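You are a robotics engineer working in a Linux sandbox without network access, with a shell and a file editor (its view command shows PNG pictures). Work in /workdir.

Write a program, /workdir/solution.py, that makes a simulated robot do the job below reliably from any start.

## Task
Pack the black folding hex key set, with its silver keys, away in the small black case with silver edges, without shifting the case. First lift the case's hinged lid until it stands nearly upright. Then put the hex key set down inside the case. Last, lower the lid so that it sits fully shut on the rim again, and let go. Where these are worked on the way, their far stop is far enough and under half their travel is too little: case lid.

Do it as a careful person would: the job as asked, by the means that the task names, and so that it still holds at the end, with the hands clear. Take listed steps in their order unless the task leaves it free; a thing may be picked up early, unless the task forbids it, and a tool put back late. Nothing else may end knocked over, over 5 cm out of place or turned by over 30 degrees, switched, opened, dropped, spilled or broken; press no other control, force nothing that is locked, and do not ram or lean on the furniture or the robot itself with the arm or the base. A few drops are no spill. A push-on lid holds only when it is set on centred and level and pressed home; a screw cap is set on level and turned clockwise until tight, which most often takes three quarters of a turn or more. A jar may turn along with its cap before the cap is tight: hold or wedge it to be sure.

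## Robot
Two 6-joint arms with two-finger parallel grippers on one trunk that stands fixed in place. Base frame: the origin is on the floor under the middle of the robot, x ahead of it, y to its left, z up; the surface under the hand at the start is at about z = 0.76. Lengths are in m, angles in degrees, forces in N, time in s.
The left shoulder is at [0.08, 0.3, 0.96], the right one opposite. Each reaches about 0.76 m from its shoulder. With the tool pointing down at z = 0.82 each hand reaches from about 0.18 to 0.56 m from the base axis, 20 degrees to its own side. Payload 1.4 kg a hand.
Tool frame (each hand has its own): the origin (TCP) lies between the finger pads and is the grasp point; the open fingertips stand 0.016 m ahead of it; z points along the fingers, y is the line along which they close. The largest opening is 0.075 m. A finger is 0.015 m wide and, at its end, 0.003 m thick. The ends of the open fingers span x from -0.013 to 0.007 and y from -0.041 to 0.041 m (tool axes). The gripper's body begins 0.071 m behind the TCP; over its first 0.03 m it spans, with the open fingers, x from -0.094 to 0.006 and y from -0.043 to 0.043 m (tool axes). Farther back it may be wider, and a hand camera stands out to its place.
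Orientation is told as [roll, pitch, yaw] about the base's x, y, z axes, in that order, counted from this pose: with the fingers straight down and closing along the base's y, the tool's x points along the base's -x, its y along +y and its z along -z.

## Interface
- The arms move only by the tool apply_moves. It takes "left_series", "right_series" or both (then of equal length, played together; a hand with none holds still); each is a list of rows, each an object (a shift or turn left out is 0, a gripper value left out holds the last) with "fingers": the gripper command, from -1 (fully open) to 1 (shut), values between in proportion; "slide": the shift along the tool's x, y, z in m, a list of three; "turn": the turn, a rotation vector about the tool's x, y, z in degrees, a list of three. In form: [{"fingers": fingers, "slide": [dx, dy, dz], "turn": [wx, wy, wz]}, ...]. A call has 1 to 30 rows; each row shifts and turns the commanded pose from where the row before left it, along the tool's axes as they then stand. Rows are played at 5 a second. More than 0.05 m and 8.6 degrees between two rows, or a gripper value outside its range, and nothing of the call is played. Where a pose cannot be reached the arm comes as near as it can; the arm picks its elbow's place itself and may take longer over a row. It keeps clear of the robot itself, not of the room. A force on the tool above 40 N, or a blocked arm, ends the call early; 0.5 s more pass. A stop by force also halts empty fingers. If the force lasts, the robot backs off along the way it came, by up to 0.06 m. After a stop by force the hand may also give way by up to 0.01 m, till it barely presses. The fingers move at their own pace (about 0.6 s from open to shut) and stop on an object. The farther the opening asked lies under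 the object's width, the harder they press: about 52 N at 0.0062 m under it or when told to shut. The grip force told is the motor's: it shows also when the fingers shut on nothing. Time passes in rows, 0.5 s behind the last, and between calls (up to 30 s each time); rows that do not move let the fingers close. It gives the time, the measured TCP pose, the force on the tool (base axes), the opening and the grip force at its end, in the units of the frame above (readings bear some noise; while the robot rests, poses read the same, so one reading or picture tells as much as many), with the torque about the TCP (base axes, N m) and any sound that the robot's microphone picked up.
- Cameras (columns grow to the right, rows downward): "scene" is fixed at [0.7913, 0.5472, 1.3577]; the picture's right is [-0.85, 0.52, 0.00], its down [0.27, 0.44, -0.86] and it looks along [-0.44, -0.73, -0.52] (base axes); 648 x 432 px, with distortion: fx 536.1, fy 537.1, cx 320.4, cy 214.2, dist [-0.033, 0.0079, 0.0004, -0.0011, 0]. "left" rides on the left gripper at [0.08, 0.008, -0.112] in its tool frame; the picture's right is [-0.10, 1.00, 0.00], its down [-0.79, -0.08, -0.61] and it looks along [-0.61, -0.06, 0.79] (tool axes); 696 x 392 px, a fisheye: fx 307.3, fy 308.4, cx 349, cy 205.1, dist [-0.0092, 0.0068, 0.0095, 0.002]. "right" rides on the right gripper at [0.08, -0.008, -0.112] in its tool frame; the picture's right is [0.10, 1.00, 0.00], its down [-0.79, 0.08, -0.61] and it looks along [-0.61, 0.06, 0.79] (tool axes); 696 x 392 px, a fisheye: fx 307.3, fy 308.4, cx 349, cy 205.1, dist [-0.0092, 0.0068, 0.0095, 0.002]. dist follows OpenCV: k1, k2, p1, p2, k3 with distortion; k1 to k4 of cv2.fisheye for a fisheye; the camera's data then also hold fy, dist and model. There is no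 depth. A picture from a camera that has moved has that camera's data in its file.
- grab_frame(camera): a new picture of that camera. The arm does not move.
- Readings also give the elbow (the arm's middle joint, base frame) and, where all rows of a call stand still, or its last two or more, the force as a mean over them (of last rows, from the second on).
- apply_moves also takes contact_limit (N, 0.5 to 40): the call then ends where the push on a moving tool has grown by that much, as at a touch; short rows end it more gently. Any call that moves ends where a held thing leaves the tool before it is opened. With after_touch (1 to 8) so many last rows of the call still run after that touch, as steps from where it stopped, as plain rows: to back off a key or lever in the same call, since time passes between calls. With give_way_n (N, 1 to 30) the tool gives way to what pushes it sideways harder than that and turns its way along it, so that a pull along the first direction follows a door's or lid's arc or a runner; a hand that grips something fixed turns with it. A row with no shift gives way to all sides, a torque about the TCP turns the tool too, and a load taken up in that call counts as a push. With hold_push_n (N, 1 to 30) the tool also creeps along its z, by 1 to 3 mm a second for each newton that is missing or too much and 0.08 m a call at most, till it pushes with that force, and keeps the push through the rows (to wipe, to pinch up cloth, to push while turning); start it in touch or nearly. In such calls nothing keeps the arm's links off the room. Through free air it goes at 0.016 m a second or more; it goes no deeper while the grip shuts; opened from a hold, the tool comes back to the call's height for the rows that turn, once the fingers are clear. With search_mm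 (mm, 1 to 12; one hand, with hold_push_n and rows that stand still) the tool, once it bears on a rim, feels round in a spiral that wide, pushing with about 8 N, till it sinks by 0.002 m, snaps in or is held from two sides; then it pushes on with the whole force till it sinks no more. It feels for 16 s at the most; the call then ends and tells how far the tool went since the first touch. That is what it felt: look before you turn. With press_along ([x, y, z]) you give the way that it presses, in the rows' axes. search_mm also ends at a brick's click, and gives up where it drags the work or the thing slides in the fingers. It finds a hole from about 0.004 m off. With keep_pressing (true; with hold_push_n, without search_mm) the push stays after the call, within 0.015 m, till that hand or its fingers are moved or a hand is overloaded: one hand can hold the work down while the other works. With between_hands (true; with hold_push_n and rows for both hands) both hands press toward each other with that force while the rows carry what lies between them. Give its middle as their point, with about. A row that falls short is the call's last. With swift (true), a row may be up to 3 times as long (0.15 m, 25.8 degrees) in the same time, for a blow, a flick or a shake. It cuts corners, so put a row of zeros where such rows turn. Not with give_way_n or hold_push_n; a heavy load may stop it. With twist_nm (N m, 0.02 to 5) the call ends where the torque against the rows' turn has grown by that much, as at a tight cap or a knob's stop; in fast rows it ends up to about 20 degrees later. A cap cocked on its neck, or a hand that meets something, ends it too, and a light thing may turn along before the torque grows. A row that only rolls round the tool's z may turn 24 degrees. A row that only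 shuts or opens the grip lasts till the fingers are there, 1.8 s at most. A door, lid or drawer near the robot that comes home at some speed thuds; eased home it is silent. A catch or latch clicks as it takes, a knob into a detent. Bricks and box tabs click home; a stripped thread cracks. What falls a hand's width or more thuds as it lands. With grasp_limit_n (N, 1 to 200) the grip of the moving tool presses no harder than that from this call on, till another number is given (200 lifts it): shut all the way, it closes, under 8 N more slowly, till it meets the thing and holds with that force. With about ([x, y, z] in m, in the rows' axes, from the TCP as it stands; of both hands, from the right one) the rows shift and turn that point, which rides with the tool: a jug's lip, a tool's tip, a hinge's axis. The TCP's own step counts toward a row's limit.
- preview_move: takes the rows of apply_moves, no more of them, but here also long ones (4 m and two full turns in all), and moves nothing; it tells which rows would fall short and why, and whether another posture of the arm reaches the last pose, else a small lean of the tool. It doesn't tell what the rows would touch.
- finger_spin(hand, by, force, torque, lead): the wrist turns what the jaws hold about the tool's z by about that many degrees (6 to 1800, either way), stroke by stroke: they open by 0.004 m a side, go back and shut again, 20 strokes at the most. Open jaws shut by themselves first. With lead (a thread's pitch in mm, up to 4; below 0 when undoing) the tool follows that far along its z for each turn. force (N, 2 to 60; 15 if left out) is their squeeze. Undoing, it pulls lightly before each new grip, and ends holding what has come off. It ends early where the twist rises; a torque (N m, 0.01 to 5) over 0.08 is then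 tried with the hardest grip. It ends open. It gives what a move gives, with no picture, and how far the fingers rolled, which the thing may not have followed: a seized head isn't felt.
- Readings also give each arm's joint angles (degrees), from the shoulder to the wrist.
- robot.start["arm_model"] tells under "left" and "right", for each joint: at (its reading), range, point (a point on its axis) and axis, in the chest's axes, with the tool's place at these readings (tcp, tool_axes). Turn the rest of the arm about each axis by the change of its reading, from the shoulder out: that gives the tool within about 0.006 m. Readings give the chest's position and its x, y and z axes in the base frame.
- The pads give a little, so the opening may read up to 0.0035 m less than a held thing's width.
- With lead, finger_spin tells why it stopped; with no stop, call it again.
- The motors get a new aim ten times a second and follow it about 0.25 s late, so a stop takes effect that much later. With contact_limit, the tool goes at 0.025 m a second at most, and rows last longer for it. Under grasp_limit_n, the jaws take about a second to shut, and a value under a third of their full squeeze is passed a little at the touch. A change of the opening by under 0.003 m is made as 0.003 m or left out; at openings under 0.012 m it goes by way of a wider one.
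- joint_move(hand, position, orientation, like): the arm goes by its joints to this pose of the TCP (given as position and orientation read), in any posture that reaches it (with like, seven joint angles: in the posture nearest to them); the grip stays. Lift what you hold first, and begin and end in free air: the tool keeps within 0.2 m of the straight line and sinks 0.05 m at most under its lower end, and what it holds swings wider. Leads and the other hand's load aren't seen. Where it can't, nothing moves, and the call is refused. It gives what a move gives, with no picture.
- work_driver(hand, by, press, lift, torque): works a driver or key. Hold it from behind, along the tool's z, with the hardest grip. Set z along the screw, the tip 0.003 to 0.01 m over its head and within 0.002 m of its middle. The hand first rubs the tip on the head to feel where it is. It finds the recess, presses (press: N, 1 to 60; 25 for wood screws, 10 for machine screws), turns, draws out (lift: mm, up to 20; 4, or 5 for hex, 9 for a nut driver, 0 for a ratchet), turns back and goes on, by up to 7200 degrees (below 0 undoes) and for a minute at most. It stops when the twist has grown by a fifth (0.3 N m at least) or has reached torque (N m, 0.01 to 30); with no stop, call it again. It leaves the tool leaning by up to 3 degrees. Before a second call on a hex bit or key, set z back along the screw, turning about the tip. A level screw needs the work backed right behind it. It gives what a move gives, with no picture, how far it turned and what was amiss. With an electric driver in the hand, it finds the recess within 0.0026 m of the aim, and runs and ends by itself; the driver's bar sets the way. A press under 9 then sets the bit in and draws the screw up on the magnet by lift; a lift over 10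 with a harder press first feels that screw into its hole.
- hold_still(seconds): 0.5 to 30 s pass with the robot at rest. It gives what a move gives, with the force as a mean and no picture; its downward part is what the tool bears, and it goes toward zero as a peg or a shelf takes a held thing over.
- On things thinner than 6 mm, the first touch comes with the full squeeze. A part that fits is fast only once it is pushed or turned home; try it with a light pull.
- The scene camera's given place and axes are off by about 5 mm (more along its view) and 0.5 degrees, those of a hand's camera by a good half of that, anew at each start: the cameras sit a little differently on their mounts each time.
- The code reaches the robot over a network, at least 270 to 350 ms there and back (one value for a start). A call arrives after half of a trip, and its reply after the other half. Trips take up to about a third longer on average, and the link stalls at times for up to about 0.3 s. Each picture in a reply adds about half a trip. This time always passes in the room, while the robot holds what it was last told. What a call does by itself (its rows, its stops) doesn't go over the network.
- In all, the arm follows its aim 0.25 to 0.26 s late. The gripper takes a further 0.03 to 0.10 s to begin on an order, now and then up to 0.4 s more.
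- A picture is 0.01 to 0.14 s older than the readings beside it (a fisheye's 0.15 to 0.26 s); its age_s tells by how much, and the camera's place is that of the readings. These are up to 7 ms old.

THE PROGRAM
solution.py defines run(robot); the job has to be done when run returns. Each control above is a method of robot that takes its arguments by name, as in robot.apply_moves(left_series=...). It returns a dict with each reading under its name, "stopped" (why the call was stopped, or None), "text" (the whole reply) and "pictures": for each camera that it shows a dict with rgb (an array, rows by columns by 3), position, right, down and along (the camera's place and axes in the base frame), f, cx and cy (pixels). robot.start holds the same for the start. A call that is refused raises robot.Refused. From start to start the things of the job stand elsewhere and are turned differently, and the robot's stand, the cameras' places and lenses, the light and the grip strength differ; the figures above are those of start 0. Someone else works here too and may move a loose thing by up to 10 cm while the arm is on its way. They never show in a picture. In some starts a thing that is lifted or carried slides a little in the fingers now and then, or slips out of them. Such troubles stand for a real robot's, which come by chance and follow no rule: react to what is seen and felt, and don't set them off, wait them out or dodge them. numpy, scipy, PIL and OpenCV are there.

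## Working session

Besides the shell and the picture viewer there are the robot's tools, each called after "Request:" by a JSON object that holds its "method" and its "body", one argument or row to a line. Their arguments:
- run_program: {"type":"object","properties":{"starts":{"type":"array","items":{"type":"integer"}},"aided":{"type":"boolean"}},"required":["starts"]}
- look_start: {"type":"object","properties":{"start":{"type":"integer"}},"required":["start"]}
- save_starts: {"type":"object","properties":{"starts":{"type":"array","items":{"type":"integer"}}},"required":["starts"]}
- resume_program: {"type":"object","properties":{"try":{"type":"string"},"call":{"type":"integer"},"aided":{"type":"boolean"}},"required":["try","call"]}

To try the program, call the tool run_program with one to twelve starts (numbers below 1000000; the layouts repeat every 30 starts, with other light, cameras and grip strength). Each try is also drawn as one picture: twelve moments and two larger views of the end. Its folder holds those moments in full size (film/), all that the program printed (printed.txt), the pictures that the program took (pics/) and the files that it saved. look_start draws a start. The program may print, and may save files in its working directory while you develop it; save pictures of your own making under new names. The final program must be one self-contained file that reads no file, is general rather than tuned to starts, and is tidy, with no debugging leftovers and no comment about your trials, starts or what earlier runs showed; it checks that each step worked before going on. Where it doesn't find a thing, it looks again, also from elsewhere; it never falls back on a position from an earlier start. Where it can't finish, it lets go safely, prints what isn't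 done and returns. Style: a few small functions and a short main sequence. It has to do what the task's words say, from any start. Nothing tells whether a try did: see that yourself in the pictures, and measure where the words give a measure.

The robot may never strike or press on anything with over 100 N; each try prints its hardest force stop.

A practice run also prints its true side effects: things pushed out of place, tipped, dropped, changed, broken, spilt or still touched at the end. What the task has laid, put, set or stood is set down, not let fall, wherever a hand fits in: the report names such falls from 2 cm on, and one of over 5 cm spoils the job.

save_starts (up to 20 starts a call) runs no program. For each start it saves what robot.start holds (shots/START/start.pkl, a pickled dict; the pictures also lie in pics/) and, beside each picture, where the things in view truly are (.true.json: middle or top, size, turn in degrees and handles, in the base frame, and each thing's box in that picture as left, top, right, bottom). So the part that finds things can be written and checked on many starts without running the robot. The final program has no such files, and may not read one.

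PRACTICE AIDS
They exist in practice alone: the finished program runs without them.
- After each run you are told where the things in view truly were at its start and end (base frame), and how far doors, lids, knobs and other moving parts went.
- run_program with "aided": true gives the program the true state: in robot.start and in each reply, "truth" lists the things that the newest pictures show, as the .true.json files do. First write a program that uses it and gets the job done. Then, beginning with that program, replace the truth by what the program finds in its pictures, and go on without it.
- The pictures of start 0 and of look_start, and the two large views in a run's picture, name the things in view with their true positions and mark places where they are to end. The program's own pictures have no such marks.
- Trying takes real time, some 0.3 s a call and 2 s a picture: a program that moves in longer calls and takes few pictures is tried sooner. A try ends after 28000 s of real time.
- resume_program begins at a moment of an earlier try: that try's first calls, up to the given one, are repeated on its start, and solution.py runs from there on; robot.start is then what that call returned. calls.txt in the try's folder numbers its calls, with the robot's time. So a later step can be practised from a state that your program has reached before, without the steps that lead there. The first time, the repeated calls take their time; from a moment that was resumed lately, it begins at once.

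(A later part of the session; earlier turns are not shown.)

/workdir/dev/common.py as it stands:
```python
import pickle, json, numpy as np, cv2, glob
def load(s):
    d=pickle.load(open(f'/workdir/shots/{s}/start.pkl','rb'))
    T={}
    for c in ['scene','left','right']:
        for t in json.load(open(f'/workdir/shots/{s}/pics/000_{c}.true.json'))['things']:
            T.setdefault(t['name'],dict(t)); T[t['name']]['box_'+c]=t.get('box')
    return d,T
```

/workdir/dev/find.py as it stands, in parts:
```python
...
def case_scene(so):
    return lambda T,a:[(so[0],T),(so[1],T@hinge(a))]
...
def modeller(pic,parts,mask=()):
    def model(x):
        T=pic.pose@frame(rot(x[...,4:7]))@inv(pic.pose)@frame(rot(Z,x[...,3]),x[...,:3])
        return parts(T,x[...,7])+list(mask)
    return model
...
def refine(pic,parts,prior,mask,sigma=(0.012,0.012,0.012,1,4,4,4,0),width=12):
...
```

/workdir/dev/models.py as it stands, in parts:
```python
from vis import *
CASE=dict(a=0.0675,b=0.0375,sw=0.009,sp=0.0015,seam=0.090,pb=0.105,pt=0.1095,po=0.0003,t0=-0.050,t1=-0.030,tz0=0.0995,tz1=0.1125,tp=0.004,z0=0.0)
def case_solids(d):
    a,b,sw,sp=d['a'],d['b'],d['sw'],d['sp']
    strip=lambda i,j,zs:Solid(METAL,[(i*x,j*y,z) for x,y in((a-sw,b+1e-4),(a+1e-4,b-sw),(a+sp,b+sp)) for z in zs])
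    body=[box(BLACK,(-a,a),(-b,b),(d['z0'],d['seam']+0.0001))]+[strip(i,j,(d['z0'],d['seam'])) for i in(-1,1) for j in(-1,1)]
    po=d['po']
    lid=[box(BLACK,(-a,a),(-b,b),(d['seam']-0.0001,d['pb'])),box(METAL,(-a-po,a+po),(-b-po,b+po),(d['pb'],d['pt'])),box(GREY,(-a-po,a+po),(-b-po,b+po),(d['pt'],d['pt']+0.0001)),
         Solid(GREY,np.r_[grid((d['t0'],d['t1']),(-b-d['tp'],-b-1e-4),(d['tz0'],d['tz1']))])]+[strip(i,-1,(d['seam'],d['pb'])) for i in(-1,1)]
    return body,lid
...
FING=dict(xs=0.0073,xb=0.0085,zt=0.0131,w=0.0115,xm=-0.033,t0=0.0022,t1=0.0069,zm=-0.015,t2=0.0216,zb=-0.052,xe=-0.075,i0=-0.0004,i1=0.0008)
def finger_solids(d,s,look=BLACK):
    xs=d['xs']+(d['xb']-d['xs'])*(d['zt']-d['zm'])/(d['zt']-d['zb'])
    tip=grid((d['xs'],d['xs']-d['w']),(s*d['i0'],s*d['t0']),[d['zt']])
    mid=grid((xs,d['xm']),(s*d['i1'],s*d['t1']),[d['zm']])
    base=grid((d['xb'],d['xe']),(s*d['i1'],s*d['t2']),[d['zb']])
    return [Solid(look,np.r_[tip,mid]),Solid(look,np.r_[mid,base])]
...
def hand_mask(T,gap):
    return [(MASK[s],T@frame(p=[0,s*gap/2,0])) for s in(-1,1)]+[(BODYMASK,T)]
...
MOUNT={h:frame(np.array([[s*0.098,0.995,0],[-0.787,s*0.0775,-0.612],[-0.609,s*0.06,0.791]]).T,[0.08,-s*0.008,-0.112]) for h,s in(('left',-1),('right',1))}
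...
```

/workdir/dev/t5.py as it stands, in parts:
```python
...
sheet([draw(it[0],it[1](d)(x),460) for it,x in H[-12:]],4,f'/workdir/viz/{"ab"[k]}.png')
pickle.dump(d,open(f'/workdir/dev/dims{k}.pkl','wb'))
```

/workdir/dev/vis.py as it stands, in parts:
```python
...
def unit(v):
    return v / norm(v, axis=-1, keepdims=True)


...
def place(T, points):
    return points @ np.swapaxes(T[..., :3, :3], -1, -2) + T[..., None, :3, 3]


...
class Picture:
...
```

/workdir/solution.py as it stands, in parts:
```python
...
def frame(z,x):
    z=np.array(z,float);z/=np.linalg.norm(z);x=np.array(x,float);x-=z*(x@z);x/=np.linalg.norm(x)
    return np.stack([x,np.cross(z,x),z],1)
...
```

```bash
cd /workdir; python3 - <<'E'
import sys; sys.path.insert(0,'/workdir/dev')
from common import *
np.set_printoptions(precision=4,suppress=True,linewidth=200)
A=[]
for s in range(30):
    d,T=load(s)
    A.append([*d['chest position'],d['chest axes'][0][1],T['instrument case']['foot_top_z'][0],*T['instrument case']['size'],*T['folding hex key set']['size'],*d['pictures']['scene']['position']])
A=np.array(A);print(A.min(0));print(A.max(0))
print([ (j['at'],j['range']) for j in d['arm_model']['right']['joints']] if 'joints' in d['arm_model']['right'] else d['arm_model']['right'])
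print([k for k in d])
E
sed -i "s/pb=0.105,pt=0.1095,po=0.0003/pb=0.105,pt=0.110,po=0.0003/; s/b=0.0375,sw=0.009,sp=0.0015/b=0.0376,sw=0.009,sp=0.0018/" dev/models.py
```

```text
[-0.0002 -0.0002  0.9598  0.      0.76    0.135   0.075   0.09    0.094   0.031   0.021   0.0209 -0.6073  1.3577]
[0.0001 0.0003 0.9602 0.     0.76   0.135  0.075  0.09   0.094  0.031  0.021  1.2724 0.7244 1.86  ]
{'at': [0.21, 26.7, 0.0, 93.38, 59.63, 89.99, -0.28], 'range': [[-148.0, 173.0], [-88.0, 118.0], [0.0, 0.0], [2.0, 175.0], [-88.0, 88.0], [2.0, 178.0], [-118.0, 118.0]], 'point': [[0.06, -0.3, -0.0409], [0.08, -0.2999, 0.0], [0.08, -0.2999, 0.0], [0.1986, -0.2995, 0.2359], [0.4407, -0.2986, 0.165], [0.4806, -0.2985, 0.0912], [0.4413, -0.2986, 0.0557]], 'axis': [[0.0, 0.0, 1.0], [-0.0036, 1.0, 0.0], [0.0, 0.0, 0.0], [-0.0036, 1.0, 0.0], [-0.0036, 1.0, 0.0], [-1.0, -0.0036, -0.0052], [0.0052, 0.0001, -1.0]], 'slides': [False, False, False, False, False, False, False], 'tcp': [0.3979, -0.299, -0.0755], 'tool_axes': [[-1.0, -0.0085, -0.0052], [-0.0085, 1.0, 0.0001], [0.0052, 0.0001, -1.0]]}
['stopped', 'text', 'time', 'left_position', 'left_orientation', 'left_force', 'left_wrist_torque', 'left_finger_gap', 'left_finger_force', 'left_joint angles', 'left_elbow', 'right_position', 'right_orientation', 'right_force', 'right_wrist_torque', 'right_finger_gap', 'right_finger_force', 'right_joint angles', 'right_elbow', 'chest position', 'chest axes', 'pictures', 'arm_model']
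```

```bash
cd /workdir; cat > dev/arm.py <<'E'
from find import *
UPPER, FORE, LINK, HAND, OFFSET = 0.264, 0.2522, 0.074, 0.1663, 0.044
LOWEST, HIGHEST = np.array([[-100, -60, 12, -84, -84, -112], [100, 110, 140, 84, 84, 112]])
STICK = np.array([0.2, 0.7, 0.4, 0.3, 0.3, 0.3])


def to_joints(root, T):
    """Base, shoulder, elbow, wrist pitch, wrist yaw and roll for tool poses. Out of reach, the elbow is at 0."""
    x, z = T[..., :3, 0], T[..., :3, 2]
    w = T[..., :3, 3] - OFFSET * x - HAND * z - root
    out = unit(w * [1, 1, 0])
    pitch = np.arctan2(-z[..., 2], (z * out).sum(-1))
    r, h = (w * out).sum(-1) - LINK * np.cos(pitch) - 0.02, w[..., 2] + LINK * np.sin(pitch)
    elbow = np.arccos(np.clip((r * r + h * h - UPPER ** 2 - FORE ** 2) / (2 * UPPER * FORE), -1, 1))
    shoulder = np.arctan2(r, h) - np.arctan2(FORE * np.sin(elbow), UPPER + FORE * np.cos(elbow))
    down = -np.sin(pitch)[..., None] * out - np.cos(pitch)[..., None] * Z
    yaw = np.arcsin(np.clip((z * np.cross(Z, out)).sum(-1), -1, 1))
    roll = np.arctan2((x * np.cross(z, down)).sum(-1), (x * down).sum(-1))
    return np.degrees(np.stack([np.arctan2(w[..., 1], w[..., 0]), shoulder, elbow, pitch - shoulder - elbow + 1.3306, yaw, roll], -1))


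def to_pose(root, q):
    base, shoulder, elbow, pitch, yaw, roll = np.moveaxis(q, -1, 0)
    return (frame(rot(Z, base), root) @ frame(rot(Y, shoulder), 0.02 * X) @ frame(rot(Y, elbow), UPPER * Z)
            @ frame(rot(Y, pitch + 13.76), FORE * Z) @ frame(rot(X, -yaw), LINK * Z) @ frame(rot(Z, roll)) @ frame(p=[OFFSET, 0, HAND]))


class Hand:
    def __init__(self, robot, name):
        self.robot, self.name = robot, name
        self.side = 1 if name == 'left' else -1
        self.root = np.array(robot.start['chest position']) + [0.06, 0.3 * self.side, 0]
        self.mount = MOUNT[name]
        self.error, self.lag, self.way = np.zeros((3, 6))
        self.note(robot.start)
        self.aim = self.read

    def note(self, reply):
        R = Rotation.from_euler('xyz', reply[self.name + '_orientation'], degrees=True).as_matrix() @ rot(Y, 180)
        self.read = to_joints(self.root, frame(R, reply[self.name + '_position']))
        self.gap = reply[self.name + '_finger_gap']
        self.reply = reply

    def jump(self, q):
        T = to_pose(self.root, q)
        angles = Rotation.from_matrix(T[:3, :3] @ rot(Y, 180)).as_euler('xyz', degrees=True)
        self.note(self.robot.joint_move(hand=self.name, position=T[:3, 3].tolist(), orientation=angles.tolist()))
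        self.aim, self.lag, self.way = q, q - self.read, np.zeros(6)

    def pose(self):
        return to_pose(self.root, self.read + self.error)

    def follow(self, path, pace=0.04):
        """Moves through these true joint angles, commanding each joint ahead by what its friction holds it back."""
        aims, last = [self.aim], self.read
        for q in np.array(path) - self.error:
            way = np.where(np.abs(q - last) > 0.3 * STICK, np.sign(q - last), self.way)
            self.lag = self.lag + (way - self.way) * STICK
            step = inv(to_pose(self.root, last)) @ to_pose(self.root, q)
            count = int(max(norm(step[:3, 3]) / pace, norm(q - last) / (150 * pace))) + 1
            aims += list(np.linspace(last, q, count + 1)[1:] + self.lag)
            self.way, last = way, q
        self.play(np.array(aims))
        self.aim = aims[-1]
        self.lag = np.clip(self.aim - self.read, -1.5 - 2 * STICK, 1.5 + 2 * STICK)

    def play(self, aims):
        poses, rows = to_pose(self.root, aims), []
        for step in inv(poses[:-1]) @ poses[1:]:
            turn = Rotation.from_matrix(step[:3, :3]).as_rotvec(degrees=True)
            count = int(max(norm(step[:3, 3]) / 0.049, norm(turn) / 8.5)) + 1
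            rows += [{'slide': (step[:3, 3] @ rot(turn, k / count) / count).tolist(), 'turn': (turn / count).tolist()} for k in range(count)]
        for i in range(0, len(rows), 30):
            self.note(self.robot.apply_moves(**{self.name + '_series': rows[i:i + 30]}))
            if self.reply['stopped']:
                print('STOPPED', self.reply['stopped'])

    def grip(self, gap, force=200):
        self.note(self.robot.apply_moves(**{self.name + '_series': [{'fingers': 1 - gap / 0.0375}]}, grasp_limit_n=force))

    def picture(self):
        return Picture(self.robot.grab_frame(camera=self.name)['pictures'][self.name])
E
cat > dev/build.py <<'E'
import sys,re
out=''
for f in sys.argv[1:]:
    out+=re.sub(r'^from (vis|models|find|arm|plan|core) import \*\n','',open('/workdir/dev/'+f+'.py').read(),flags=re.M)+'\n'
open('/workdir/solution.py','w').write(out)
E
cat > dev/e2.py <<'E'
from arm import *
import pickle,warnings
warnings.simplefilter('ignore')
def run(robot):
    c=next(t for t in robot.start['truth'] if t['name']=='instrument case')
    C=np.array(c['centre'])+[0,0,0.01];rng=np.random.default_rng(1);log=[]
    hands=[Hand(robot,n) for n in('left','right')]
    PARK=np.array([0,-25,100,40,0,0.])
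    for h in hands: h.jump(PARK)
    robot.grab_frame(camera='scene')
    for h in hands:
        n=0
        while n<14:
            e=C-h.root;az=np.degrees(np.arctan2(e[1],e[0]))+rng.uniform(-50,50)
            R=rot(Z,az)@rot(Y,90+rng.uniform(15,80))@rot(Z,rng.uniform(-70,70))
            T=frame(R,C-R@([0.08,0,-0.112]+rng.uniform(0.22,0.28)*np.array([-0.3,0,0.95])))
            q=to_joints(h.root,T)
            if (q<LOWEST).any() or (q>HIGHEST).any() or T[2,3]<0.9 or place(T,np.array([[0.08,0,-0.12]]))[0,2]<0.87: continue
            n+=1
            up=np.array([0,-10,0,0,0,0]);h.follow([h.read+up,q+up,q]);e0=h.read-q
            h.follow([q],0.01);e1=h.read-q;h.follow([q],0.01);e2=h.read-q
            log.append(dict(h=h.name,q=h.read,pic=h.picture().data,truth=c,e=(e0,e1,e2),want=q,lag=h.lag,way=h.way,now=[t for t in h.reply['truth'] if t['name']=='instrument case']))
        h.follow([h.read+up,PARK])
    pickle.dump(log,open('log.pkl','wb'))
E
python3 - <<'E'
import sys; sys.path.insert(0,'/workdir/dev')
from arm import *
from common import load
class R: start=load(0)[0]
h=Hand(R,'right');print(h.read,R.start['right_joint angles'])
q=np.array([10,20,70,30,-40,50.]);print(to_joints(h.root,to_pose(h.root,q)))
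print(to_pose(h.root,np.array([0,-25,100,40,0,0.])).round(3))
E
python3 dev/build.py vis models find arm e2
```

```text
[-0.30281257 26.75883114 79.54594518 60.53192227 -0.30212193 -0.20280427] [-0.3, 26.8, 0.0, 93.3, 60.6, 90.3, -0.2]
[ 10.          20.          70.          29.99776422 -40.
  50.        ]
[[-0.626  0.     0.78   0.372]
 [ 0.     1.     0.    -0.3  ]
 [-0.78   0.    -0.626  1.08 ]
 [ 0.     0.     0.     1.   ]]
```

```bash
cd /workdir; sed -i 's/elbow + 1.3306/elbow + np.radians(76.24)/' dev/arm.py; python3 dev/build.py vis models find arm e2
```

```text
(no output)
```

Request:
{"method": "run_program", "body": {
  "starts": [18,13],
  "aided": true
}}

```text
start 18: the program ran to its end; ended at 221 s after 119 calls; force stops 0; side effects: none; picture: runs/010_start18/film.png
truly, at the start (base frame, m): case lid middle [0.532, 0.017, 0.861], turned to -0.0 degrees (shut 0.0, open 88.0); folding hex key set middle [0.391, -0.057, 0.77], turned -123.0 degrees; instrument case middle [0.532, 0.017, 0.805], turned 72.0 degrees; cycle key middle [0.412, -0.321, 0.82], slid to -0.0 (shut 0.0, open 0.003); close key middle [0.435, -0.298, 0.82], slid to -0.0 (shut 0.0, open 0.003); mode switch middle [0.385, -0.351, 0.823], slid to 0.0 (shut 0.0, open 0.016); open key middle [0.458, -0.274, 0.82], slid to -0.0 (shut 0.0, open 0.003); driver power switch middle [0.414, -0.38, 0.823], slid to 0.0 (shut 0.0, open 0.016); claw driver middle [0.431, -0.332, 0.788], turned -135.0 degrees; wooden test cylinder middle [0.583, -0.378, 0.815], turned -135.0 degrees; steel base plate middle [0.284, -0.456, 0.766], turned -135.0 degrees; printed wedge middle [0.241, -0.169, 0.764], turned -135.0 degrees; thinnest hex key middle [0.39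, -0.074, 0.782], turned to 17.0 degrees (shut 0.0, open 180.0); thin hex key middle [0.389, -0.069, 0.782], turned to 13.0 degrees (shut 0.0, open 180.0); thick hex key middle [0.386, -0.063, 0.781], turned to 9.0 degrees (shut 0.0, open 180.0); thickest hex key middle [0.383, -0.057, 0.779], turned to 3.8 degrees (shut 0.0, open 180.0)
truly, at the end (base frame, m): case lid middle [0.532, 0.017, 0.861], turned to -0.0 degrees (shut 0.0, open 88.0); folding hex key set middle [0.391, -0.057, 0.77], turned -123.0 degrees; instrument case middle [0.532, 0.017, 0.805], turned 72.0 degrees; mode switch middle [0.385, -0.351, 0.823], slid to 0.0 (shut 0.0, open 0.016); cycle key middle [0.412, -0.321, 0.82], slid to -0.0 (shut 0.0, open 0.003); close key middle [0.435, -0.298, 0.82], slid to -0.0 (shut 0.0, open 0.003); driver power switch middle [0.414, -0.38, 0.823], slid to 0.0 (shut 0.0, open 0.016); open key middle [0.458, -0.274, 0.82], slid to -0.0 (shut 0.0, open 0.003); claw driver middle [0.431, -0.332, 0.788], turned -135.0 degrees; driver mains cord middle [0.631, -0.451, 0.917]; wooden test cylinder middle [0.583, -0.378, 0.815], turned -135.0 degrees; steel base plate middle [0.284, -0.456, 0.766], turned -135.0 degrees; printed wedge middle [0.241, -0.169, 0.764], turned -135.0 degrees; thinnest hex key middle [0.39, -0.074, 0.782], turned to 17.0 degrees (shut 0.0, open 180.0); thin hex key middle [0.389, -0.069, 0.782], turned to 13.0 degrees (shut 0.0, open 180.0); thick hex key middle [0.386, -0.063, 0.781], turned to 9.0 degrees (shut 0.0, open 180.0)
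truly, parts that move: case lid turns from 0 (shut) to 88 (open) degrees: -0 at the start, -0 to -0 on the way, -0 at the end; cycle key slides from 0 (shut) to 3 (open) mm: -0 at the start, -0 to -0 on the way, -0 at the end; close key slides from 0 (shut) to 3 (open) mm: -0 at the start, -0 to -0 on the way, -0 at the end; mode switch slides from 0 (shut) to 16 (open) mm: 0 at the start, 0 to 0 on the way, 0 at the end; open key slides from 0 (shut) to 3 (open) mm: -0 at the start, -0 to -0 on the way, -0 at the end; driver power switch slides from 0 (shut) to 16 (open) mm: 0 at the start, 0 to 0 on the way, 0 at the end; thinnest hex key turns from 0 (shut) to 180 (open) degrees: 17 at the start, 17 to 17 on the way, 17 at the end; thin hex key turns from 0 (shut) to 180 (open) degrees: 13 at the start, 13 to 13 on the way, 13 at the end

start 13: the program ran to its end; ended at 213 s after 118 calls; force stops 0; side effects: none; picture: runs/010_start13/film.png
truly, at the start (base frame, m): case lid middle [0.589, -0.03, 0.861], turned to -0.0 degrees (shut 0.0, open 88.0); folding hex key set middle [0.61, 0.122, 0.77], turned -18.0 degrees; instrument case middle [0.589, -0.03, 0.805], turned -30.0 degrees; mode switch middle [0.455, -0.351, 0.823], slid to 0.0 (shut 0.0, open 0.016); cycle key middle [0.482, -0.321, 0.82], slid to -0.0 (shut 0.0, open 0.003); close key middle [0.506, -0.298, 0.82], slid to -0.0 (shut 0.0, open 0.003); claw driver middle [0.502, -0.332, 0.788], turned -135.0 degrees; open key middle [0.529, -0.274, 0.82], slid to -0.0 (shut 0.0, open 0.003); printed wedge middle [0.312, -0.169, 0.764], turned -135.0 degrees; steel base plate middle [0.354, -0.456, 0.766], turned -135.0 degrees; wooden test cylinder middle [0.654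, -0.378, 0.815], turned -135.0 degrees; thickest hex key middle [0.611, 0.114, 0.779], turned to 3.8 degrees (shut 0.0, open 180.0); thick hex key middle [0.617, 0.119, 0.781], turned to 9.0 degrees (shut 0.0, open 180.0); thin hex key middle [0.622, 0.122, 0.782], turned to 13.0 degrees (shut 0.0, open 180.0); thinnest hex key middle [0.626, 0.126, 0.782], turned to 17.0 degrees (shut 0.0, open 180.0); flat mailer middle [0.439, -0.612, 0.781], turned -107.0 degrees
truly, at the end (base frame, m): case lid middle [0.589, -0.03, 0.861], turned to -0.0 degrees (shut 0.0, open 88.0); folding hex key set middle [0.61, 0.122, 0.77], turned -18.0 degrees; instrument case middle [0.589, -0.03, 0.805], turned -30.0 degrees; mode switch middle [0.455, -0.351, 0.823], slid to 0.0 (shut 0.0, open 0.016); cycle key middle [0.482, -0.321, 0.82], slid to -0.0 (shut 0.0, open 0.003); driver power switch middle [0.485, -0.38, 0.823], slid to 0.0 (shut 0.0, open 0.016); close key middle [0.506, -0.298, 0.82], slid to -0.0 (shut 0.0, open 0.003); open key middle [0.529, -0.274, 0.82], slid to -0.0 (shut 0.0, open 0.003); claw driver middle [0.502, -0.332, 0.788], turned -135.0 degrees; printed wedge middle [0.312, -0.169, 0.764], turned -135.0 degrees; steel base plate middle [0.354, -0.456, 0.766], turned -135.0 degrees; plain carton middle [0.413, -0.694, 1.02], turned -107.0 degrees; wooden test cylinder middle [0.654, -0.378, 0.815], turned -135.0 degrees; driver mains cord middle [0.702, -0.451, 0.917]; thick hex key middle [0.617, 0.119, 0.781], turned to 9.0 degrees (shut 0.0, open 180.0); thickest hex key middle [0.611, 0.114, 0.779], turned to 3.8 degrees (shut 0.0, open 180.0)
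truly, parts that move: case lid turns from 0 (shut) to 88 (open) degrees: -0 at the start, -0 to -0 on the way, -0 at the end; mode switch slides from 0 (shut) to 16 (open) mm: 0 at the start, 0 to 0 on the way, 0 at the end; cycle key slides from 0 (shut) to 3 (open) mm: -0 at the start, -0 to -0 on the way, -0 at the end; close key slides from 0 (shut) to 3 (open) mm: -0 at the start, -0 to -0 on the way, -0 at the end; open key slides from 0 (shut) to 3 (open) mm: -0 at the start, -0 to -0 on the way, -0 at the end; thickest hex key turns from 0 (shut) to 180 (open) degrees: 3.8 at the start, 3.8 to 3.8 on the way, 3.8 at the end; thick hex key turns from 0 (shut) to 180 (open) degrees: 9 at the start, 9 to 9 on the way, 9 at the end; thin hex key turns from 0 (shut) to 180 (open) degrees: 13 at the start, 13 to 13 on the way, 13 at the end
```

```bash
cd /workdir; cat >> dev/find.py <<'E'
LOW=[box(HIDDEN,(-0.1,0.012),(-0.07,0.07),(-0.2,-0.045))]
FINGERS={s:finger_solids(FING,s) for s in(-1,1)}
def calibrate(pic,mount):
    def model(x):
        T=pic.pose@inv(mount)@frame(p=x)
        return [(FINGERS[s],T@frame(p=[0,s*0.0375,0])) for s in(-1,1)]+[(LOW,T)]
    q,x=fit(pic,model,np.zeros(3),[0.003]*3,np.zeros(3),(10,7,5,3,2))
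    return q,frame(p=-x)@mount
E
cat > dev/t6.py <<'E'
import sys,pickle; sys.path.insert(0,'/workdir/dev')
from arm import *
np.set_printoptions(precision=1,suppress=True,linewidth=200,formatter={'float':lambda v:f'{v:5.1f}'})
log=pickle.load(open(sys.argv[1]+'/log.pkl','rb'));parts=case_scene(case_solids(CASE));out=[]
for h in('left','right'):
    L=[l for l in log if l['h']==h];root=np.array([0.06,0.3 if h=='left' else -0.3,0.96])
    cal=[calibrate(Picture(l['pic']),MOUNT[h]) for l in L];mount=max(cal,key=lambda c:c[0])[1]
    P=np.array([c[1][:3,3]-MOUNT[h][:3,3] for c in cal if c[0]>0.6])*1000;print(h,'mount',len(P),P.mean(0),P.std(0))
    for l in L:
        pic=Picture(l['pic']);t=l['truth'];x0=np.array([*t['centre'][:2],0.76,t['yaw'],0,0,0,0])
        q,x=refine(pic,parts,x0,hand_mask(pic.pose@inv(MOUNT[h]),0.075))
        seen=modeller(pic,parts)(x)[0][1];rel=mount@inv(pic.pose)@seen
        true=frame(rot(Z,x0[3]),x0[:3])@inv(rel);read=to_pose(root,l['q'])
        dq=to_joints(root,true)-l['q'];ee=[(to_pose(root,l['want']+e)[:3,3]-to_pose(root,l['want'])[:3,3])*1000 for e in l['e']]
        print(f'{q:.2f} q',l['q'].round().astype(int),'dq',dq,'dp',(true[:3,3]-read[:3,3])*1000,'e',np.array([norm(e) for e in ee]),'lag',l['lag'][1:3],l['way'][1:3].astype(int))
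        out.append((h,q,l['q'],true,l['way']))
pickle.dump(out,open(sys.argv[1]+'/dq.pkl','wb'))
E
python3 dev/t6.py runs/010_start18; python3 dev/t6.py runs/010_start13 > /tmp/a
```

```text
left mount 14 [ -5.2  -1.2   2.4] [  0.0   0.0   0.1]
0.94 q [-26  45  41  58  -9  -7] dq [ -1.1   1.1  -1.4   0.9   2.8  -1.6] dp [ -0.1  -2.8  -3.6] e [  1.4   5.8   2.7] lag [ -1.0  -0.2] [-1 -1]
0.81 q [-38  52  29  66  22 -44] dq [ -0.5   0.2   0.4  -0.5   2.3  -1.4] dp [  1.9   0.3  -1.9] e [  4.7   9.0   9.1] lag [ -0.9   0.2] [-1 -1]
0.94 q [-35  37  49  56   7   1] dq [ -0.8   0.5  -0.2  -0.1   2.5  -1.5] dp [ -0.1  -1.6  -2.7] e [  7.1   1.8   1.7] lag [ -0.6  -0.1] [-1  1]
0.94 q [-33  56  21  70   5  -2] dq [ -0.9   0.9  -1.1   0.4   2.4  -1.5] dp [ -0.4  -2.6  -2.3] e [  4.4  17.1   2.8] lag [  1.8  -2.3] [ 1 -1]
0.68 q [-44  26  78  31  29 -38] dq [ -0.2  -0.2   0.6  -0.6   1.0  -0.3] dp [  0.2   0.8   0.1] e [  8.2   7.6   2.2] lag [  0.7   0.7] [1 1]
0.83 q [-27  45  36  68 -13  63] dq [ -1.2   0.4  -0.1  -0.0   2.9  -1.7] dp [ -1.9  -1.7  -2.7] e [  3.1   2.7   3.0] lag [ -1.4   1.1] [-1  1]
0.95 q [-23  60  17  71 -14  -7] dq [ -1.0   2.5  -3.9   2.4   2.8  -1.7] dp [ -1.2  -2.4  -6.2] e [  2.7   2.0   1.5] lag [ -0.9   1.6] [ 1 -1]
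0.91 q [-19  39  53  52 -26  29] dq [ -1.1   0.8  -1.2   0.9   2.8  -1.7] dp [ -0.5  -2.1  -3.2] e [  6.0   2.7   1.7] lag [  0.5   0.2] [1 1]
0.75 q [-44  18  99   6  21  31] dq [ -0.9   0.6  -0.3   0.2   2.7  -1.7] dp [ -1.7  -0.3  -1.0] e [  2.1   2.2   1.2] lag [ -0.7  -1.0] [-1 -1]
0.85 q [-30  41  51  51 -10  50] dq [ -1.1   1.0  -1.2   0.9   2.9  -1.8] dp [ -1.4  -1.5  -3.0] e [  3.7   3.7   1.4] lag [ -1.0  -0.5] [-1 -1]
0.75 q [-28  16 102   1 -11  34] dq [ -1.0   0.5  -0.6   0.7   2.7  -1.7] dp [ -0.4  -0.9  -2.0] e [  2.2   2.9   1.3] lag [  0.6   0.3] [1 1]
0.93 q [-35  51  30  66   5  20] dq [ -0.7   1.6  -2.2   1.4   2.6  -1.8] dp [  0.3  -0.7  -2.2] e [  2.9   5.5   2.5] lag [ -1.5   0.7] [-1 -1]
0.94 q [-28  37  51  54  -1 -27] dq [ -0.8   0.6  -0.6   0.3   2.4  -1.5] dp [  1.0  -1.5  -2.7] e [  5.0   3.3   2.5] lag [  0.3   1.1] [1 1]
0.94 q [-24  51  26  71  -9 -26] dq [ -0.9   1.3  -1.9   1.0   2.4  -1.5] dp [  0.8  -2.4  -3.5] e [  5.1   2.7   2.9] lag [  0.7  -0.4] [ 1 -1]
right mount 14 [  0.7  -1.4   0.5] [  0.0   0.0   0.1]
0.70 q [ 52  28  84  18 -36   0] dq [  1.2   0.6  -0.9   0.7  -1.8   2.0] dp [ -3.9   5.6   0.9] e [  3.3   6.1   2.4] lag [ -0.7  -0.9] [-1 -1]
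0.56 q [ 24  17  97  12  24 -66] dq [  1.2  -1.1   1.6  -1.9  -2.4   1.5] dp [ -3.2   2.5   1.4] e [  2.4   2.8   1.5] lag [ -0.9   0.2] [-1  1]
0.75 q [21 42 51 47 26  1] dq [  0.8  -1.1   2.0  -2.0  -1.8   1.3] dp [ -1.1   2.9  -1.0] e [  4.9   7.8   2.3] lag [  0.6  -1.2] [ 1 -1]
0.73 q [ 42  43  47  53  -9 -46] dq [  1.0  -0.1   0.7  -1.2  -2.1   1.7] dp [ -2.2   4.4   0.1] e [  7.6   3.3   1.3] lag [  0.5  -0.1] [ 1 -1]
0.77 q [ 26  18 103  -4  11  31] dq [  1.2  -1.1   1.1  -0.7  -2.3   1.2] dp [ -3.5   2.4   2.5] e [  4.1   1.7   2.0] lag [  0.4   0.3] [1 1]
0.94 q [ 27  56  23  66  18 -25] dq [  1.0  -2.3   4.8  -3.7  -2.1   1.6] dp [ -2.0   3.9  -1.8] e [  6.9   2.3   4.2] lag [ -0.9   0.3] [-1  1]
0.96 q [33 45 40 57  3 -1] dq [  0.8  -0.5   0.9  -0.9  -2.0   1.7] dp [ -0.8   2.4   0.2] e [  4.2   0.5   2.4] lag [  0.2  -0.2] [1 1]
0.73 q [ 42  58  22  65 -19   9] dq [  0.8   0.8  -1.0   0.3  -1.9   1.9] dp [ -1.1   3.8  -0.9] e [  6.0   1.9   2.5] lag [  0.6  -1.3] [ 1 -1]
0.77 q [ 28  44  50  43  16 -11] dq [  0.9  -1.0   2.1  -2.3  -2.1   1.5] dp [ -1.4   3.6  -1.0] e [  4.0   0.6   0.9] lag [  0.8  -1.0] [ 1 -1]
0.80 q [ 40  36  61  39  -7 -36] dq [  0.9  -0.2   0.8  -1.2  -1.9   1.5] dp [ -1.7   2.9  -0.2] e [  2.6   1.0   1.5] lag [ -0.8   0.1] [-1  1]
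0.56 q [ 27  35  67  40  26 -98] dq [  1.0  -1.2   2.3  -2.6  -1.9   1.4] dp [ -2.7   2.7  -0.1] e [  5.3   2.3   2.6] lag [  0.5  -1.4] [ 1 -1]
0.94 q [ 40  51  23  78 -18  91] dq [  0.5  -1.4   2.8  -2.0  -0.8   1.4] dp [ -0.9   2.7  -0.1] e [  6.2   2.8   5.5] lag [  0.6   0.2] [ 1 -1]
0.79 q [ 36  37  63  37   7 -61] dq [  1.0  -0.8   1.9  -2.3  -2.4   1.6] dp [ -1.8   1.8   0.0] e [  7.7   3.0   2.2] lag [  0.2   0.5] [1 1]
0.74 q [ 42  47  44  52 -10 -39] dq [  0.7   0.1   0.6  -1.2  -1.6   1.5] dp [ -0.7   3.0  -1.6] e [  6.0   4.8   2.0] lag [ -0.4  -1.9] [-1 -1]
```

```bash
cd /workdir; head -c 900 runs/010_start18/calls.txt; cat > dev/t7.py <<'E'
import sys,pickle; sys.path.insert(0,'/workdir/dev')
from arm import *
np.set_printoptions(precision=1,suppress=True,linewidth=200,formatter={'float':lambda v:f'{v:5.2f}'})
rv=lambda R:Rotation.from_matrix(R).as_rotvec(degrees=True)
for run in('010_start18','010_start13'):
  log=pickle.load(open(f'runs/{run}/log.pkl','rb'));D=pickle.load(open(f'runs/{run}/dq.pkl','rb'))
  for h in('left','right'):
    root=np.array([0.06,0.3 if h=='left' else -0.3,0.96])
    M=np.array([inv(to_pose(root,l['q']))@Picture(l['pic']).pose@inv(MOUNT[h]) for l in log if l['h']==h])
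    print(h,'cam-read',M[:,:3,3].mean(0)*1000,M[:,:3,3].std(0)*1000,rv(M[:,:3,:3]).std(0))
    d=[x for x in D if x[0]==h and x[1]>0.72];Q=np.array([x[2] for x in d]);T=np.array([x[3] for x in d]);R=to_pose(root,Q)
    W=rv(T[:,:3,:3]@R[:,:3,:3].transpose(0,2,1));B=rv(R[:,:3,:3].transpose(0,2,1)@T[:,:3,:3]);dp=(T-R)[:,:3,3]*1000
    print('  world',W.mean(0),W.std(0),'tool',B.mean(0),B.std(0),'dp',dp.mean(0),dp.std(0))
    from scipy.optimize import least_squares
    def res(v):
        P=to_pose(root,Q+v[:6]);return np.c_[(P-T)[:,:3,3]*1000+v[6:],3*rv(P[:,:3,:3]@T[:,:3,:3].transpose(0,2,1))].ravel()
    s=least_squares(res,np.zeros(9));print('  joint',s.x,'res',s.fun.reshape(-1,6).std(0)/[1,1,1,3,3,3])
E
python3 dev/t7.py
```

```text
1 1.4 s joint_move
2 3.0 s joint_move
3 3.3 s grab_frame
4 8.7 s apply_moves
5 9.7 s apply_moves
6 10.7 s apply_moves
7 11.0 s grab_frame
8 14.9 s apply_moves
9 16.1 s apply_moves
10 17.1 s apply_moves
11 17.4 s grab_frame
12 21.6 s apply_moves
13 22.8 s apply_moves
14 23.8 s apply_moves
15 24.1 s grab_frame
16 27.8 s apply_moves
17 30.1 s apply_moves
18 31.6 s apply_moves
19 31.9 s grab_frame
20 37.1 s apply_moves
21 38.3 s apply_moves
22 39.3 s apply_moves
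23 39.5 s grab_frame
24 45.9 s apply_moves
25 46.9 s apply_moves
26 47.8 s apply_moves
27 48.1 s grab_frame
28 52.9 s apply_moves
29 54.1 s apply_moves
30 55.3 s apply_moves
31 55.5 s grab_frame
32 59.9 s apply_moves
33 61.2 s apply_moves
34 62.3 s apply_moves
35 62.6 s grab_frame
36 67.5 s apply_moves
37 68.5 s apply_moves
38 69.5 s apply_moves
39 69.8 s grab_frame
40 74.5 s apply_moves
41 75.5 s apply_moves
42 76.5 s apply_moves
43left cam-read [-0.37  0.35 -0.28] [ 0.54  0.37  0.44] [ 0.07  0.10  0.06]
  world [ 1.71 -0.39  1.58] [ 0.59  0.56  0.27] tool [-1.80  0.73 -0.86] [ 0.54  1.20  0.15] dp [-0.29 -1.55 -2.85] [ 1.06  0.90  1.18]
  joint [-0.98  0.51 -0.05  0.03  2.64 -1.71  1.16  0.02  1.26] res [ 0.69  0.87  0.81  0.22  0.15  0.14]
right cam-read [-0.11  0.34  0.30] [ 0.30  0.28  0.20] [ 0.04  0.04  0.04]
  world [-0.40 -1.16 -1.32] [ 0.33  0.24  0.19] tool [ 1.38 -0.17  0.70] [ 0.70  0.66  0.34] dp [-1.56  3.08 -0.35] [ 0.78  0.73  1.13]
  joint [-0.64  0.51  0.27 -1.53 -1.15  0.18 -10.20  8.04  3.54] res [ 0.59  0.94  0.88  0.24  0.22  0.18]
left cam-read [-0.35 -0.52 -0.43] [ 0.41  0.50  0.25] [ 0.04  0.06  0.03]
  world [ 3.64  1.82 -1.35] [ 0.35  0.51  0.29] tool [-0.88  2.18  2.53] [ 2.16  1.37  0.63] dp [ 0.46  5.29 -8.57] [ 1.80  1.32  1.08]
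  joint [-0.31 -0.27  0.57  3.10  1.18  2.06 11.42 -3.50 -2.06] res [ 0.52  0.83  0.59  0.31  0.24  0.14]
right cam-read [-0.09  0.35  0.79] [ 0.43  0.50  0.34] [ 0.05  0.08  0.04]
  world [ 0.60 -1.20  0.31] [ 0.12  0.23  0.16] tool [-0.34 -0.99 -0.17] [ 0.78  0.37  0.32] dp [-2.86  1.93  2.42] [ 1.20  1.86  0.93]
  joint [-0.36  0.85  0.25 -2.50  0.36 -0.57 -10.55  0.61  6.53] res [ 0.56  1.28  0.65  0.08  0.20  0.16]
```

```bash
cd /workdir; python3 - <<'E'
s=open('/workdir/dev/arm.py').read()
s=s.replace('''        R = Rotation.from_euler('xyz', reply[self.name + '_orientation'], degrees=True).as_matrix() @ rot(Y, 180)
        self.read = to_joints(self.root, frame(R, reply[self.name + '_position']))
''','''        base, shoulder, _, elbow, pitch, yaw, roll = reply[self.name + '_joint angles']
        self.read = np.array([-self.side * base, shoulder, elbow - 13.76, pitch, self.side * (yaw - 90), -self.side * roll])
''')
open('/workdir/dev/arm.py','w').write(s)
E
cat > dev/e3.py <<'E'
from arm import *
import pickle,warnings
warnings.simplefilter('ignore')
def run(robot):
    rng=np.random.default_rng(1);log=[]
    hands=[Hand(robot,n) for n in('left','right')]
    PARK=np.array([0,-25,100,40,0,0.])
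    for h in hands: h.jump(PARK)
    for h in hands:
        for q0 in([20,10,100,30,0,0],[30,30,60,50,20,60],[25,50,25,50,-30,-40],[20,60,17,20,0,0],[30,35,70,0,-60,80]):
            q0=np.array(q0,float)*[-h.side,1,1,1,1,1];h.jump(q0)
            for sg in([1,1,1,1,1,1],[-1,-1,-1,-1,-1,-1],[1,-1,1,-1,1,-1],[-1,1,-1,1,-1,1]):
                for k,(dq,n) in enumerate(((2,4),(0.5,1),(0.2,1))):
                    q=h.aim+np.array(sg)*dq;h.play(np.linspace(h.aim,q,n+1));h.aim=q
                    log.append(dict(h=h.name,aim=q,read=h.read,sg=sg,k=k,p=h.reply[h.name+'_position'],o=h.reply[h.name+'_orientation']))
        h.jump(PARK)
    pickle.dump(log,open('log.pkl','wb'))
E
python3 dev/build.py vis models find arm e3
```

```text
(no output)
```

Request:
{"method": "run_program", "body": {
  "starts": [8,50],
  "aided": true
}}

```text
start 8: the program ran to its end; ended at 168 s after 134 calls; force stops 0; side effects: none; picture: runs/011_start8/film.png
truly, at the start (base frame, m): case lid middle [0.728, 0.059, 0.861], turned to -0.0 degrees (shut 0.0, open 88.0); folding hex key set middle [0.554, -0.016, 0.77], turned 95.0 degrees; instrument case middle [0.728, 0.059, 0.805], turned 93.0 degrees; cycle key middle [0.482, -0.392, 0.82], slid to -0.0 (shut 0.0, open 0.003); close key middle [0.506, -0.368, 0.82], slid to -0.0 (shut 0.0, open 0.003); mode switch middle [0.455, -0.421, 0.823], slid to 0.0 (shut 0.0, open 0.016); open key middle [0.529, -0.345, 0.82], slid to -0.0 (shut 0.0, open 0.003); printed wedge middle [0.312, -0.24, 0.764], turned -135.0 degrees; claw driver middle [0.502, -0.403, 0.788], turned -135.0 degrees; driver power switch middle [0.485, -0.451, 0.823], slid to 0.0 (shut 0.0, open 0.016); steel base plate middle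 [0.354, -0.527, 0.766], turned -135.0 degrees; wooden test cylinder middle [0.654, -0.449, 0.815], turned -135.0 degrees; thin hex key middle [0.549, -0.005, 0.782], turned to 13.0 degrees (shut 0.0, open 180.0); thick hex key middle [0.555, -0.008, 0.781], turned to 9.0 degrees (shut 0.0, open 180.0); thinnest hex key middle [0.544, -0.002, 0.782], turned to 17.0 degrees (shut 0.0, open 180.0); thickest hex key middle [0.561, -0.011, 0.779], turned to 3.8 degrees (shut 0.0, open 180.0)
truly, at the end (base frame, m): case lid middle [0.728, 0.059, 0.861], turned to -0.0 degrees (shut 0.0, open 88.0); folding hex key set middle [0.554, -0.016, 0.77], turned 95.0 degrees; instrument case middle [0.728, 0.059, 0.805], turned 93.0 degrees; mode switch middle [0.455, -0.421, 0.823], slid to 0.0 (shut 0.0, open 0.016); cycle key middle [0.482, -0.392, 0.82], slid to -0.0 (shut 0.0, open 0.003); close key middle [0.506, -0.368, 0.82], slid to -0.0 (shut 0.0, open 0.003); open key middle [0.529, -0.345, 0.82], slid to -0.0 (shut 0.0, open 0.003); driver power switch middle [0.485, -0.451, 0.823], slid to 0.0 (shut 0.0, open 0.016); printed wedge middle [0.312, -0.24, 0.764], turned -135.0 degrees; claw driver middle [0.502, -0.403, 0.788], turned -135.0 degrees; steel base plate middle [0.354, -0.527, 0.766], turned -135.0 degrees; wooden test cylinder middle [0.654, -0.449, 0.815], turned -135.0 degrees; driver mains cord middle [0.702, -0.522, 0.917]
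truly, parts that move: case lid turns from 0 (shut) to 88 (open) degrees: -0 at the start, -0 to -0 on the way, -0 at the end; cycle key slides from 0 (shut) to 3 (open) mm: -0 at the start, -0 to -0 on the way, -0 at the end; close key slides from 0 (shut) to 3 (open) mm: -0 at the start, -0 to -0 on the way, -0 at the end; mode switch slides from 0 (shut) to 16 (open) mm: 0 at the start, 0 to 0 on the way, 0 at the end; open key slides from 0 (shut) to 3 (open) mm: -0 at the start, -0 to -0 on the way, -0 at the end; driver power switch slides from 0 (shut) to 16 (open) mm: 0 at the start, 0 to 0 on the way, 0 at the end; thin hex key turns from 0 (shut) to 180 (open) degrees: 13 at the start, 13 to 13 on the way, 13 at the end; thick hex key turns from 0 (shut) to 180 (open) degrees: 9 at the start, 9 to 9 on the way, 9 at the end

start 50: the program ran to its end; ended at 171 s after 134 calls; force stops 0; side effects: none; picture: runs/011_start50/film.png
truly, at the start (base frame, m): case lid middle [0.682, 0.116, 0.861], turned to -0.0 degrees (shut 0.0, open 88.0); folding hex key set middle [0.501, 0.076, 0.77], turned 6.0 degrees; instrument case middle [0.682, 0.117, 0.805], turned 62.0 degrees; mode switch middle [0.42, -0.315, 0.823], slid to 0.0 (shut 0.0, open 0.016); cycle key middle [0.447, -0.286, 0.82], slid to -0.0 (shut 0.0, open 0.003); driver power switch middle [0.45, -0.345, 0.823], slid to 0.0 (shut 0.0, open 0.016); close key middle [0.47, -0.262, 0.82], slid to -0.0 (shut 0.0, open 0.003); claw driver middle [0.467, -0.297, 0.788], turned -135.0 degrees; open key middle [0.494, -0.239, 0.82], slid to -0.0 (shut 0.0, open 0.003); steel base plate middle [0.319, -0.421, 0.766], turned -135.0 degrees; wooden test cylinder middle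 [0.619, -0.343, 0.815], turned -135.0 degrees; printed wedge middle [0.276, -0.134, 0.764], turned -135.0 degrees; thinnest hex key middle [0.515, 0.086, 0.782], turned to 17.0 degrees (shut 0.0, open 180.0); thin hex key middle [0.512, 0.081, 0.782], turned to 13.0 degrees (shut 0.0, open 180.0); thick hex key middle [0.509, 0.076, 0.781], turned to 9.0 degrees (shut 0.0, open 180.0); thickest hex key middle [0.506, 0.069, 0.779], turned to 3.8 degrees (shut 0.0, open 180.0)
truly, at the end (base frame, m): case lid middle [0.682, 0.116, 0.861], turned to -0.0 degrees (shut 0.0, open 88.0); folding hex key set middle [0.501, 0.076, 0.77], turned 6.0 degrees; instrument case middle [0.682, 0.117, 0.805], turned 62.0 degrees; mode switch middle [0.42, -0.315, 0.823], slid to 0.0 (shut 0.0, open 0.016); cycle key middle [0.447, -0.286, 0.82], slid to -0.0 (shut 0.0, open 0.003); driver power switch middle [0.45, -0.345, 0.823], slid to 0.0 (shut 0.0, open 0.016); close key middle [0.47, -0.262, 0.82], slid to -0.0 (shut 0.0, open 0.003); open key middle [0.494, -0.239, 0.82], slid to -0.0 (shut 0.0, open 0.003); claw driver middle [0.467, -0.297, 0.788], turned -135.0 degrees; steel base plate middle [0.319, -0.421, 0.766], turned -135.0 degrees; driver mains cord middle [0.667, -0.416, 0.917]; plain carton middle [0.378, -0.658, 1.02], turned -107.0 degrees; wooden test cylinder middle [0.619, -0.343, 0.815], turned -135.0 degrees; printed wedge middle [0.276, -0.134, 0.764], turned -135.0 degrees; thinnest hex key middle [0.515, 0.086, 0.782], turned to 17.0 degrees (shut 0.0, open 180.0); thin hex key middle [0.512, 0.081, 0.782], turned to 13.0 degrees (shut 0.0, open 180.0)
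truly, parts that move: case lid turns from 0 (shut) to 88 (open) degrees: -0 at the start, -0 to -0 on the way, -0 at the end; mode switch slides from 0 (shut) to 16 (open) mm: 0 at the start, 0 to 0 on the way, 0 at the end; cycle key slides from 0 (shut) to 3 (open) mm: -0 at the start, -0 to -0 on the way, -0 at the end; driver power switch slides from 0 (shut) to 16 (open) mm: 0 at the start, 0 to 0 on the way, 0 at the end; close key slides from 0 (shut) to 3 (open) mm: -0 at the start, -0 to -0 on the way, -0 at the end; open key slides from 0 (shut) to 3 (open) mm: -0 at the start, -0 to -0 on the way, -0 at the end; thinnest hex key turns from 0 (shut) to 180 (open) degrees: 17 at the start, 17 to 17 on the way, 17 at the end; thin hex key turns from 0 (shut) to 180 (open) degrees: 13 at the start, 13 to 13 on the way, 13 at the end
```

```bash
cd /workdir; cat > dev/t8.py <<'E'
import sys,pickle; sys.path.insert(0,'/workdir/dev')
from arm import *
np.set_printoptions(precision=1,suppress=True,linewidth=200,formatter={'float':lambda v:f'{v:5.2f}'})
for run in('011_start8','011_start50'):
  log=pickle.load(open(f'runs/{run}/log.pkl','rb'))
  for h in('left','right'):
    root=np.array([0.06,0.3 if h=='left' else -0.3,0.96]);L=[l for l in log if l['h']==h]
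    lag=np.array([l['aim']-l['read'] for l in L]).reshape(5,12,6);sg=np.array([l['sg'] for l in L]).reshape(5,12,6)
    e=(to_pose(root,np.array([l['read'] for l in L]))[:,:3,3]-np.array([l['p'] for l in L])).reshape(5,12,3)*1000
    print(run,h,'fk-p mean',e.mean((0,1)),'posture sd',e.mean(1).std(0),'noise',e.std(1).mean(0))
    for i in range(5):
        b=lag[i].mean(0);w=((lag[i]-b)*sg[i]);print('  b',b,'w',w.mean(0),'sd',w.std(0),'sh by k',w[:,1].reshape(4,3).mean(0))
E
python3 dev/t8.py
```

```text
011_start8 left fk-p mean [-0.02  0.06 -0.03] posture sd [ 0.04  0.06  0.06] noise [ 0.19  0.27  0.28]
  b [ 0.02 -0.11 -0.19  0.06  0.04 -0.01] w [ 0.22  0.67  0.30  0.31  0.39  0.29] sd [ 0.12  0.19  0.16  0.12  0.12  0.20] sh by k [ 0.73  0.70  0.60]
  b [-0.01 -0.16 -0.13  0.04  0.04  0.00] w [ 0.22  0.67  0.52  0.26  0.37  0.33] sd [ 0.07  0.21  0.27  0.21  0.14  0.13] sh by k [ 0.62  0.70  0.70]
  b [-0.05 -0.12 -0.16  0.09  0.03 -0.10] w [ 0.25  0.55 -0.30 -0.14  0.38  0.27] sd [ 0.06  0.40  0.78  0.50  0.14  0.15] sh by k [ 0.77  0.42  0.45]
  b [-0.05 -0.14 -0.13 -0.04  0.10  0.04] w [ 0.15  0.88  0.57  0.43  0.47  0.34] sd [ 0.07  0.52  0.86  0.59  0.10  0.13] sh by k [ 0.77  1.02  0.83]
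  b [-0.07 -0.14 -0.10 -0.21  0.07 -0.23] w [ 0.20  0.81  0.39  0.29  0.33  0.20] sd [ 0.05  0.10  0.29  0.44  0.15  0.19] sh by k [ 0.87  0.75  0.80]
011_start8 right fk-p mean [-0.02  0.05  0.04] posture sd [ 0.07  0.11  0.03] noise [ 0.17  0.30  0.34]
  b [-0.02  0.07 -0.28  0.05  0.03 -0.11] w [ 0.23  0.42  0.41  0.33  0.30  0.21] sd [ 0.12  0.14  0.17  0.18  0.15  0.14] sh by k [ 0.35  0.55  0.35]
  b [-0.07 -0.09 -0.13  0.07  0.00 -0.04] w [ 0.18  0.79  0.27  0.41  0.38  0.17] sd [ 0.07  0.14  0.27  0.09  0.15  0.11] sh by k [ 0.77  0.82  0.78]
  b [-0.08  0.18 -0.91  0.39  0.00 -0.07] w [ 0.18  0.83  0.53  0.36  0.38  0.23] sd [ 0.07  0.29  0.43  0.31  0.13  0.11] sh by k [ 0.92  0.72  0.85]
  b [ 0.02  0.49 -1.39  0.73 -0.05  0.03] w [ 0.27  0.66 -0.32  0.02  0.20  0.24] sd [ 0.07  0.48  0.78  0.51  0.12  0.10] sh by k [ 1.03  0.57  0.38]
  b [ 0.01  0.13 -0.58  0.44 -0.05  0.19] w [ 0.21  0.81  0.47  0.47  0.33  0.29] sd [ 0.06  0.15  0.17  0.25  0.10  0.10] sh by k [ 0.90  0.73  0.80]
011_start50 left fk-p mean [-0.03 -0.03  0.01] posture sd [ 0.04  0.07  0.05] noise [ 0.20  0.25  0.30]
  b [ 0.03  0.04 -0.16  0.08  0.00  0.05] w [ 0.22  0.64  0.48  0.38  0.37  0.32] sd [ 0.05  0.14  0.21  0.20  0.08  0.12] sh by k [ 0.63  0.60  0.70]
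  b [-0.01 -0.07 -0.19  0.04  0.04 -0.11] w [ 0.23  0.68  0.45  0.32  0.34  0.31] sd [ 0.07  0.12  0.13  0.18  0.11  0.10] sh by k [ 0.78  0.65  0.62]
  b [-0.01 -0.16 -0.11 -0.01 -0.00  0.03] w [ 0.21  0.67 -0.10  0.09  0.38  0.25] sd [ 0.05  0.19  0.31  0.27  0.12  0.13] sh by k [ 0.55  0.80  0.68]
  b [-0.02 -0.03 -0.32  0.03  0.08  0.05] w [ 0.22  0.92  0.10  0.40  0.24  0.32] sd [ 0.07  0.22  0.62  0.37  0.17  0.09] sh by k [ 0.92  1.07  0.78]
  b [ 0.06 -0.03 -0.11  0.07 -0.12  0.10] w [ 0.21  0.75  0.45  0.25  0.36  0.12] sd [ 0.05  0.13  0.16  0.38  0.12  0.22] sh by k [ 0.77  0.70  0.78]
011_start50 right fk-p mean [-0.07  0.01 -0.01] posture sd [ 0.06  0.07  0.06] noise [ 0.18  0.27  0.36]
  b [-0.04 -0.02 -0.14  0.00  0.02 -0.03] w [ 0.21  0.55  0.33  0.23  0.28  0.33] sd [ 0.10  0.08  0.13  0.16  0.13  0.13] sh by k [ 0.55  0.55  0.55]
  b [-0.03 -0.10 -0.09 -0.11  0.10 -0.06] w [ 0.23  0.78  0.27  0.34  0.33  0.29] sd [ 0.08  0.17  0.26  0.25  0.07  0.14] sh by k [ 0.87  0.75  0.72]
  b [ 0.00  0.05 -0.24  0.11 -0.05  0.01] w [ 0.23  0.73 -0.23  0.14  0.42  0.32] sd [ 0.06  0.33  0.46  0.45  0.12  0.12] sh by k [ 0.95  0.67  0.58]
  b [-0.01  0.17 -0.81  0.32  0.01  0.03] w [ 0.18  0.88  0.35  0.27  0.32  0.32] sd [ 0.06  0.24  0.42  0.35  0.14  0.11] sh by k [ 0.77  0.97  0.88]
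  b [-0.02 -0.07 -0.13 -0.07 -0.02 -0.07] w [ 0.21  0.77  0.44  0.25  0.38  0.26] sd [ 0.04  0.12  0.19  0.24  0.16  0.16] sh by k [ 0.82  0.70  0.78]
```

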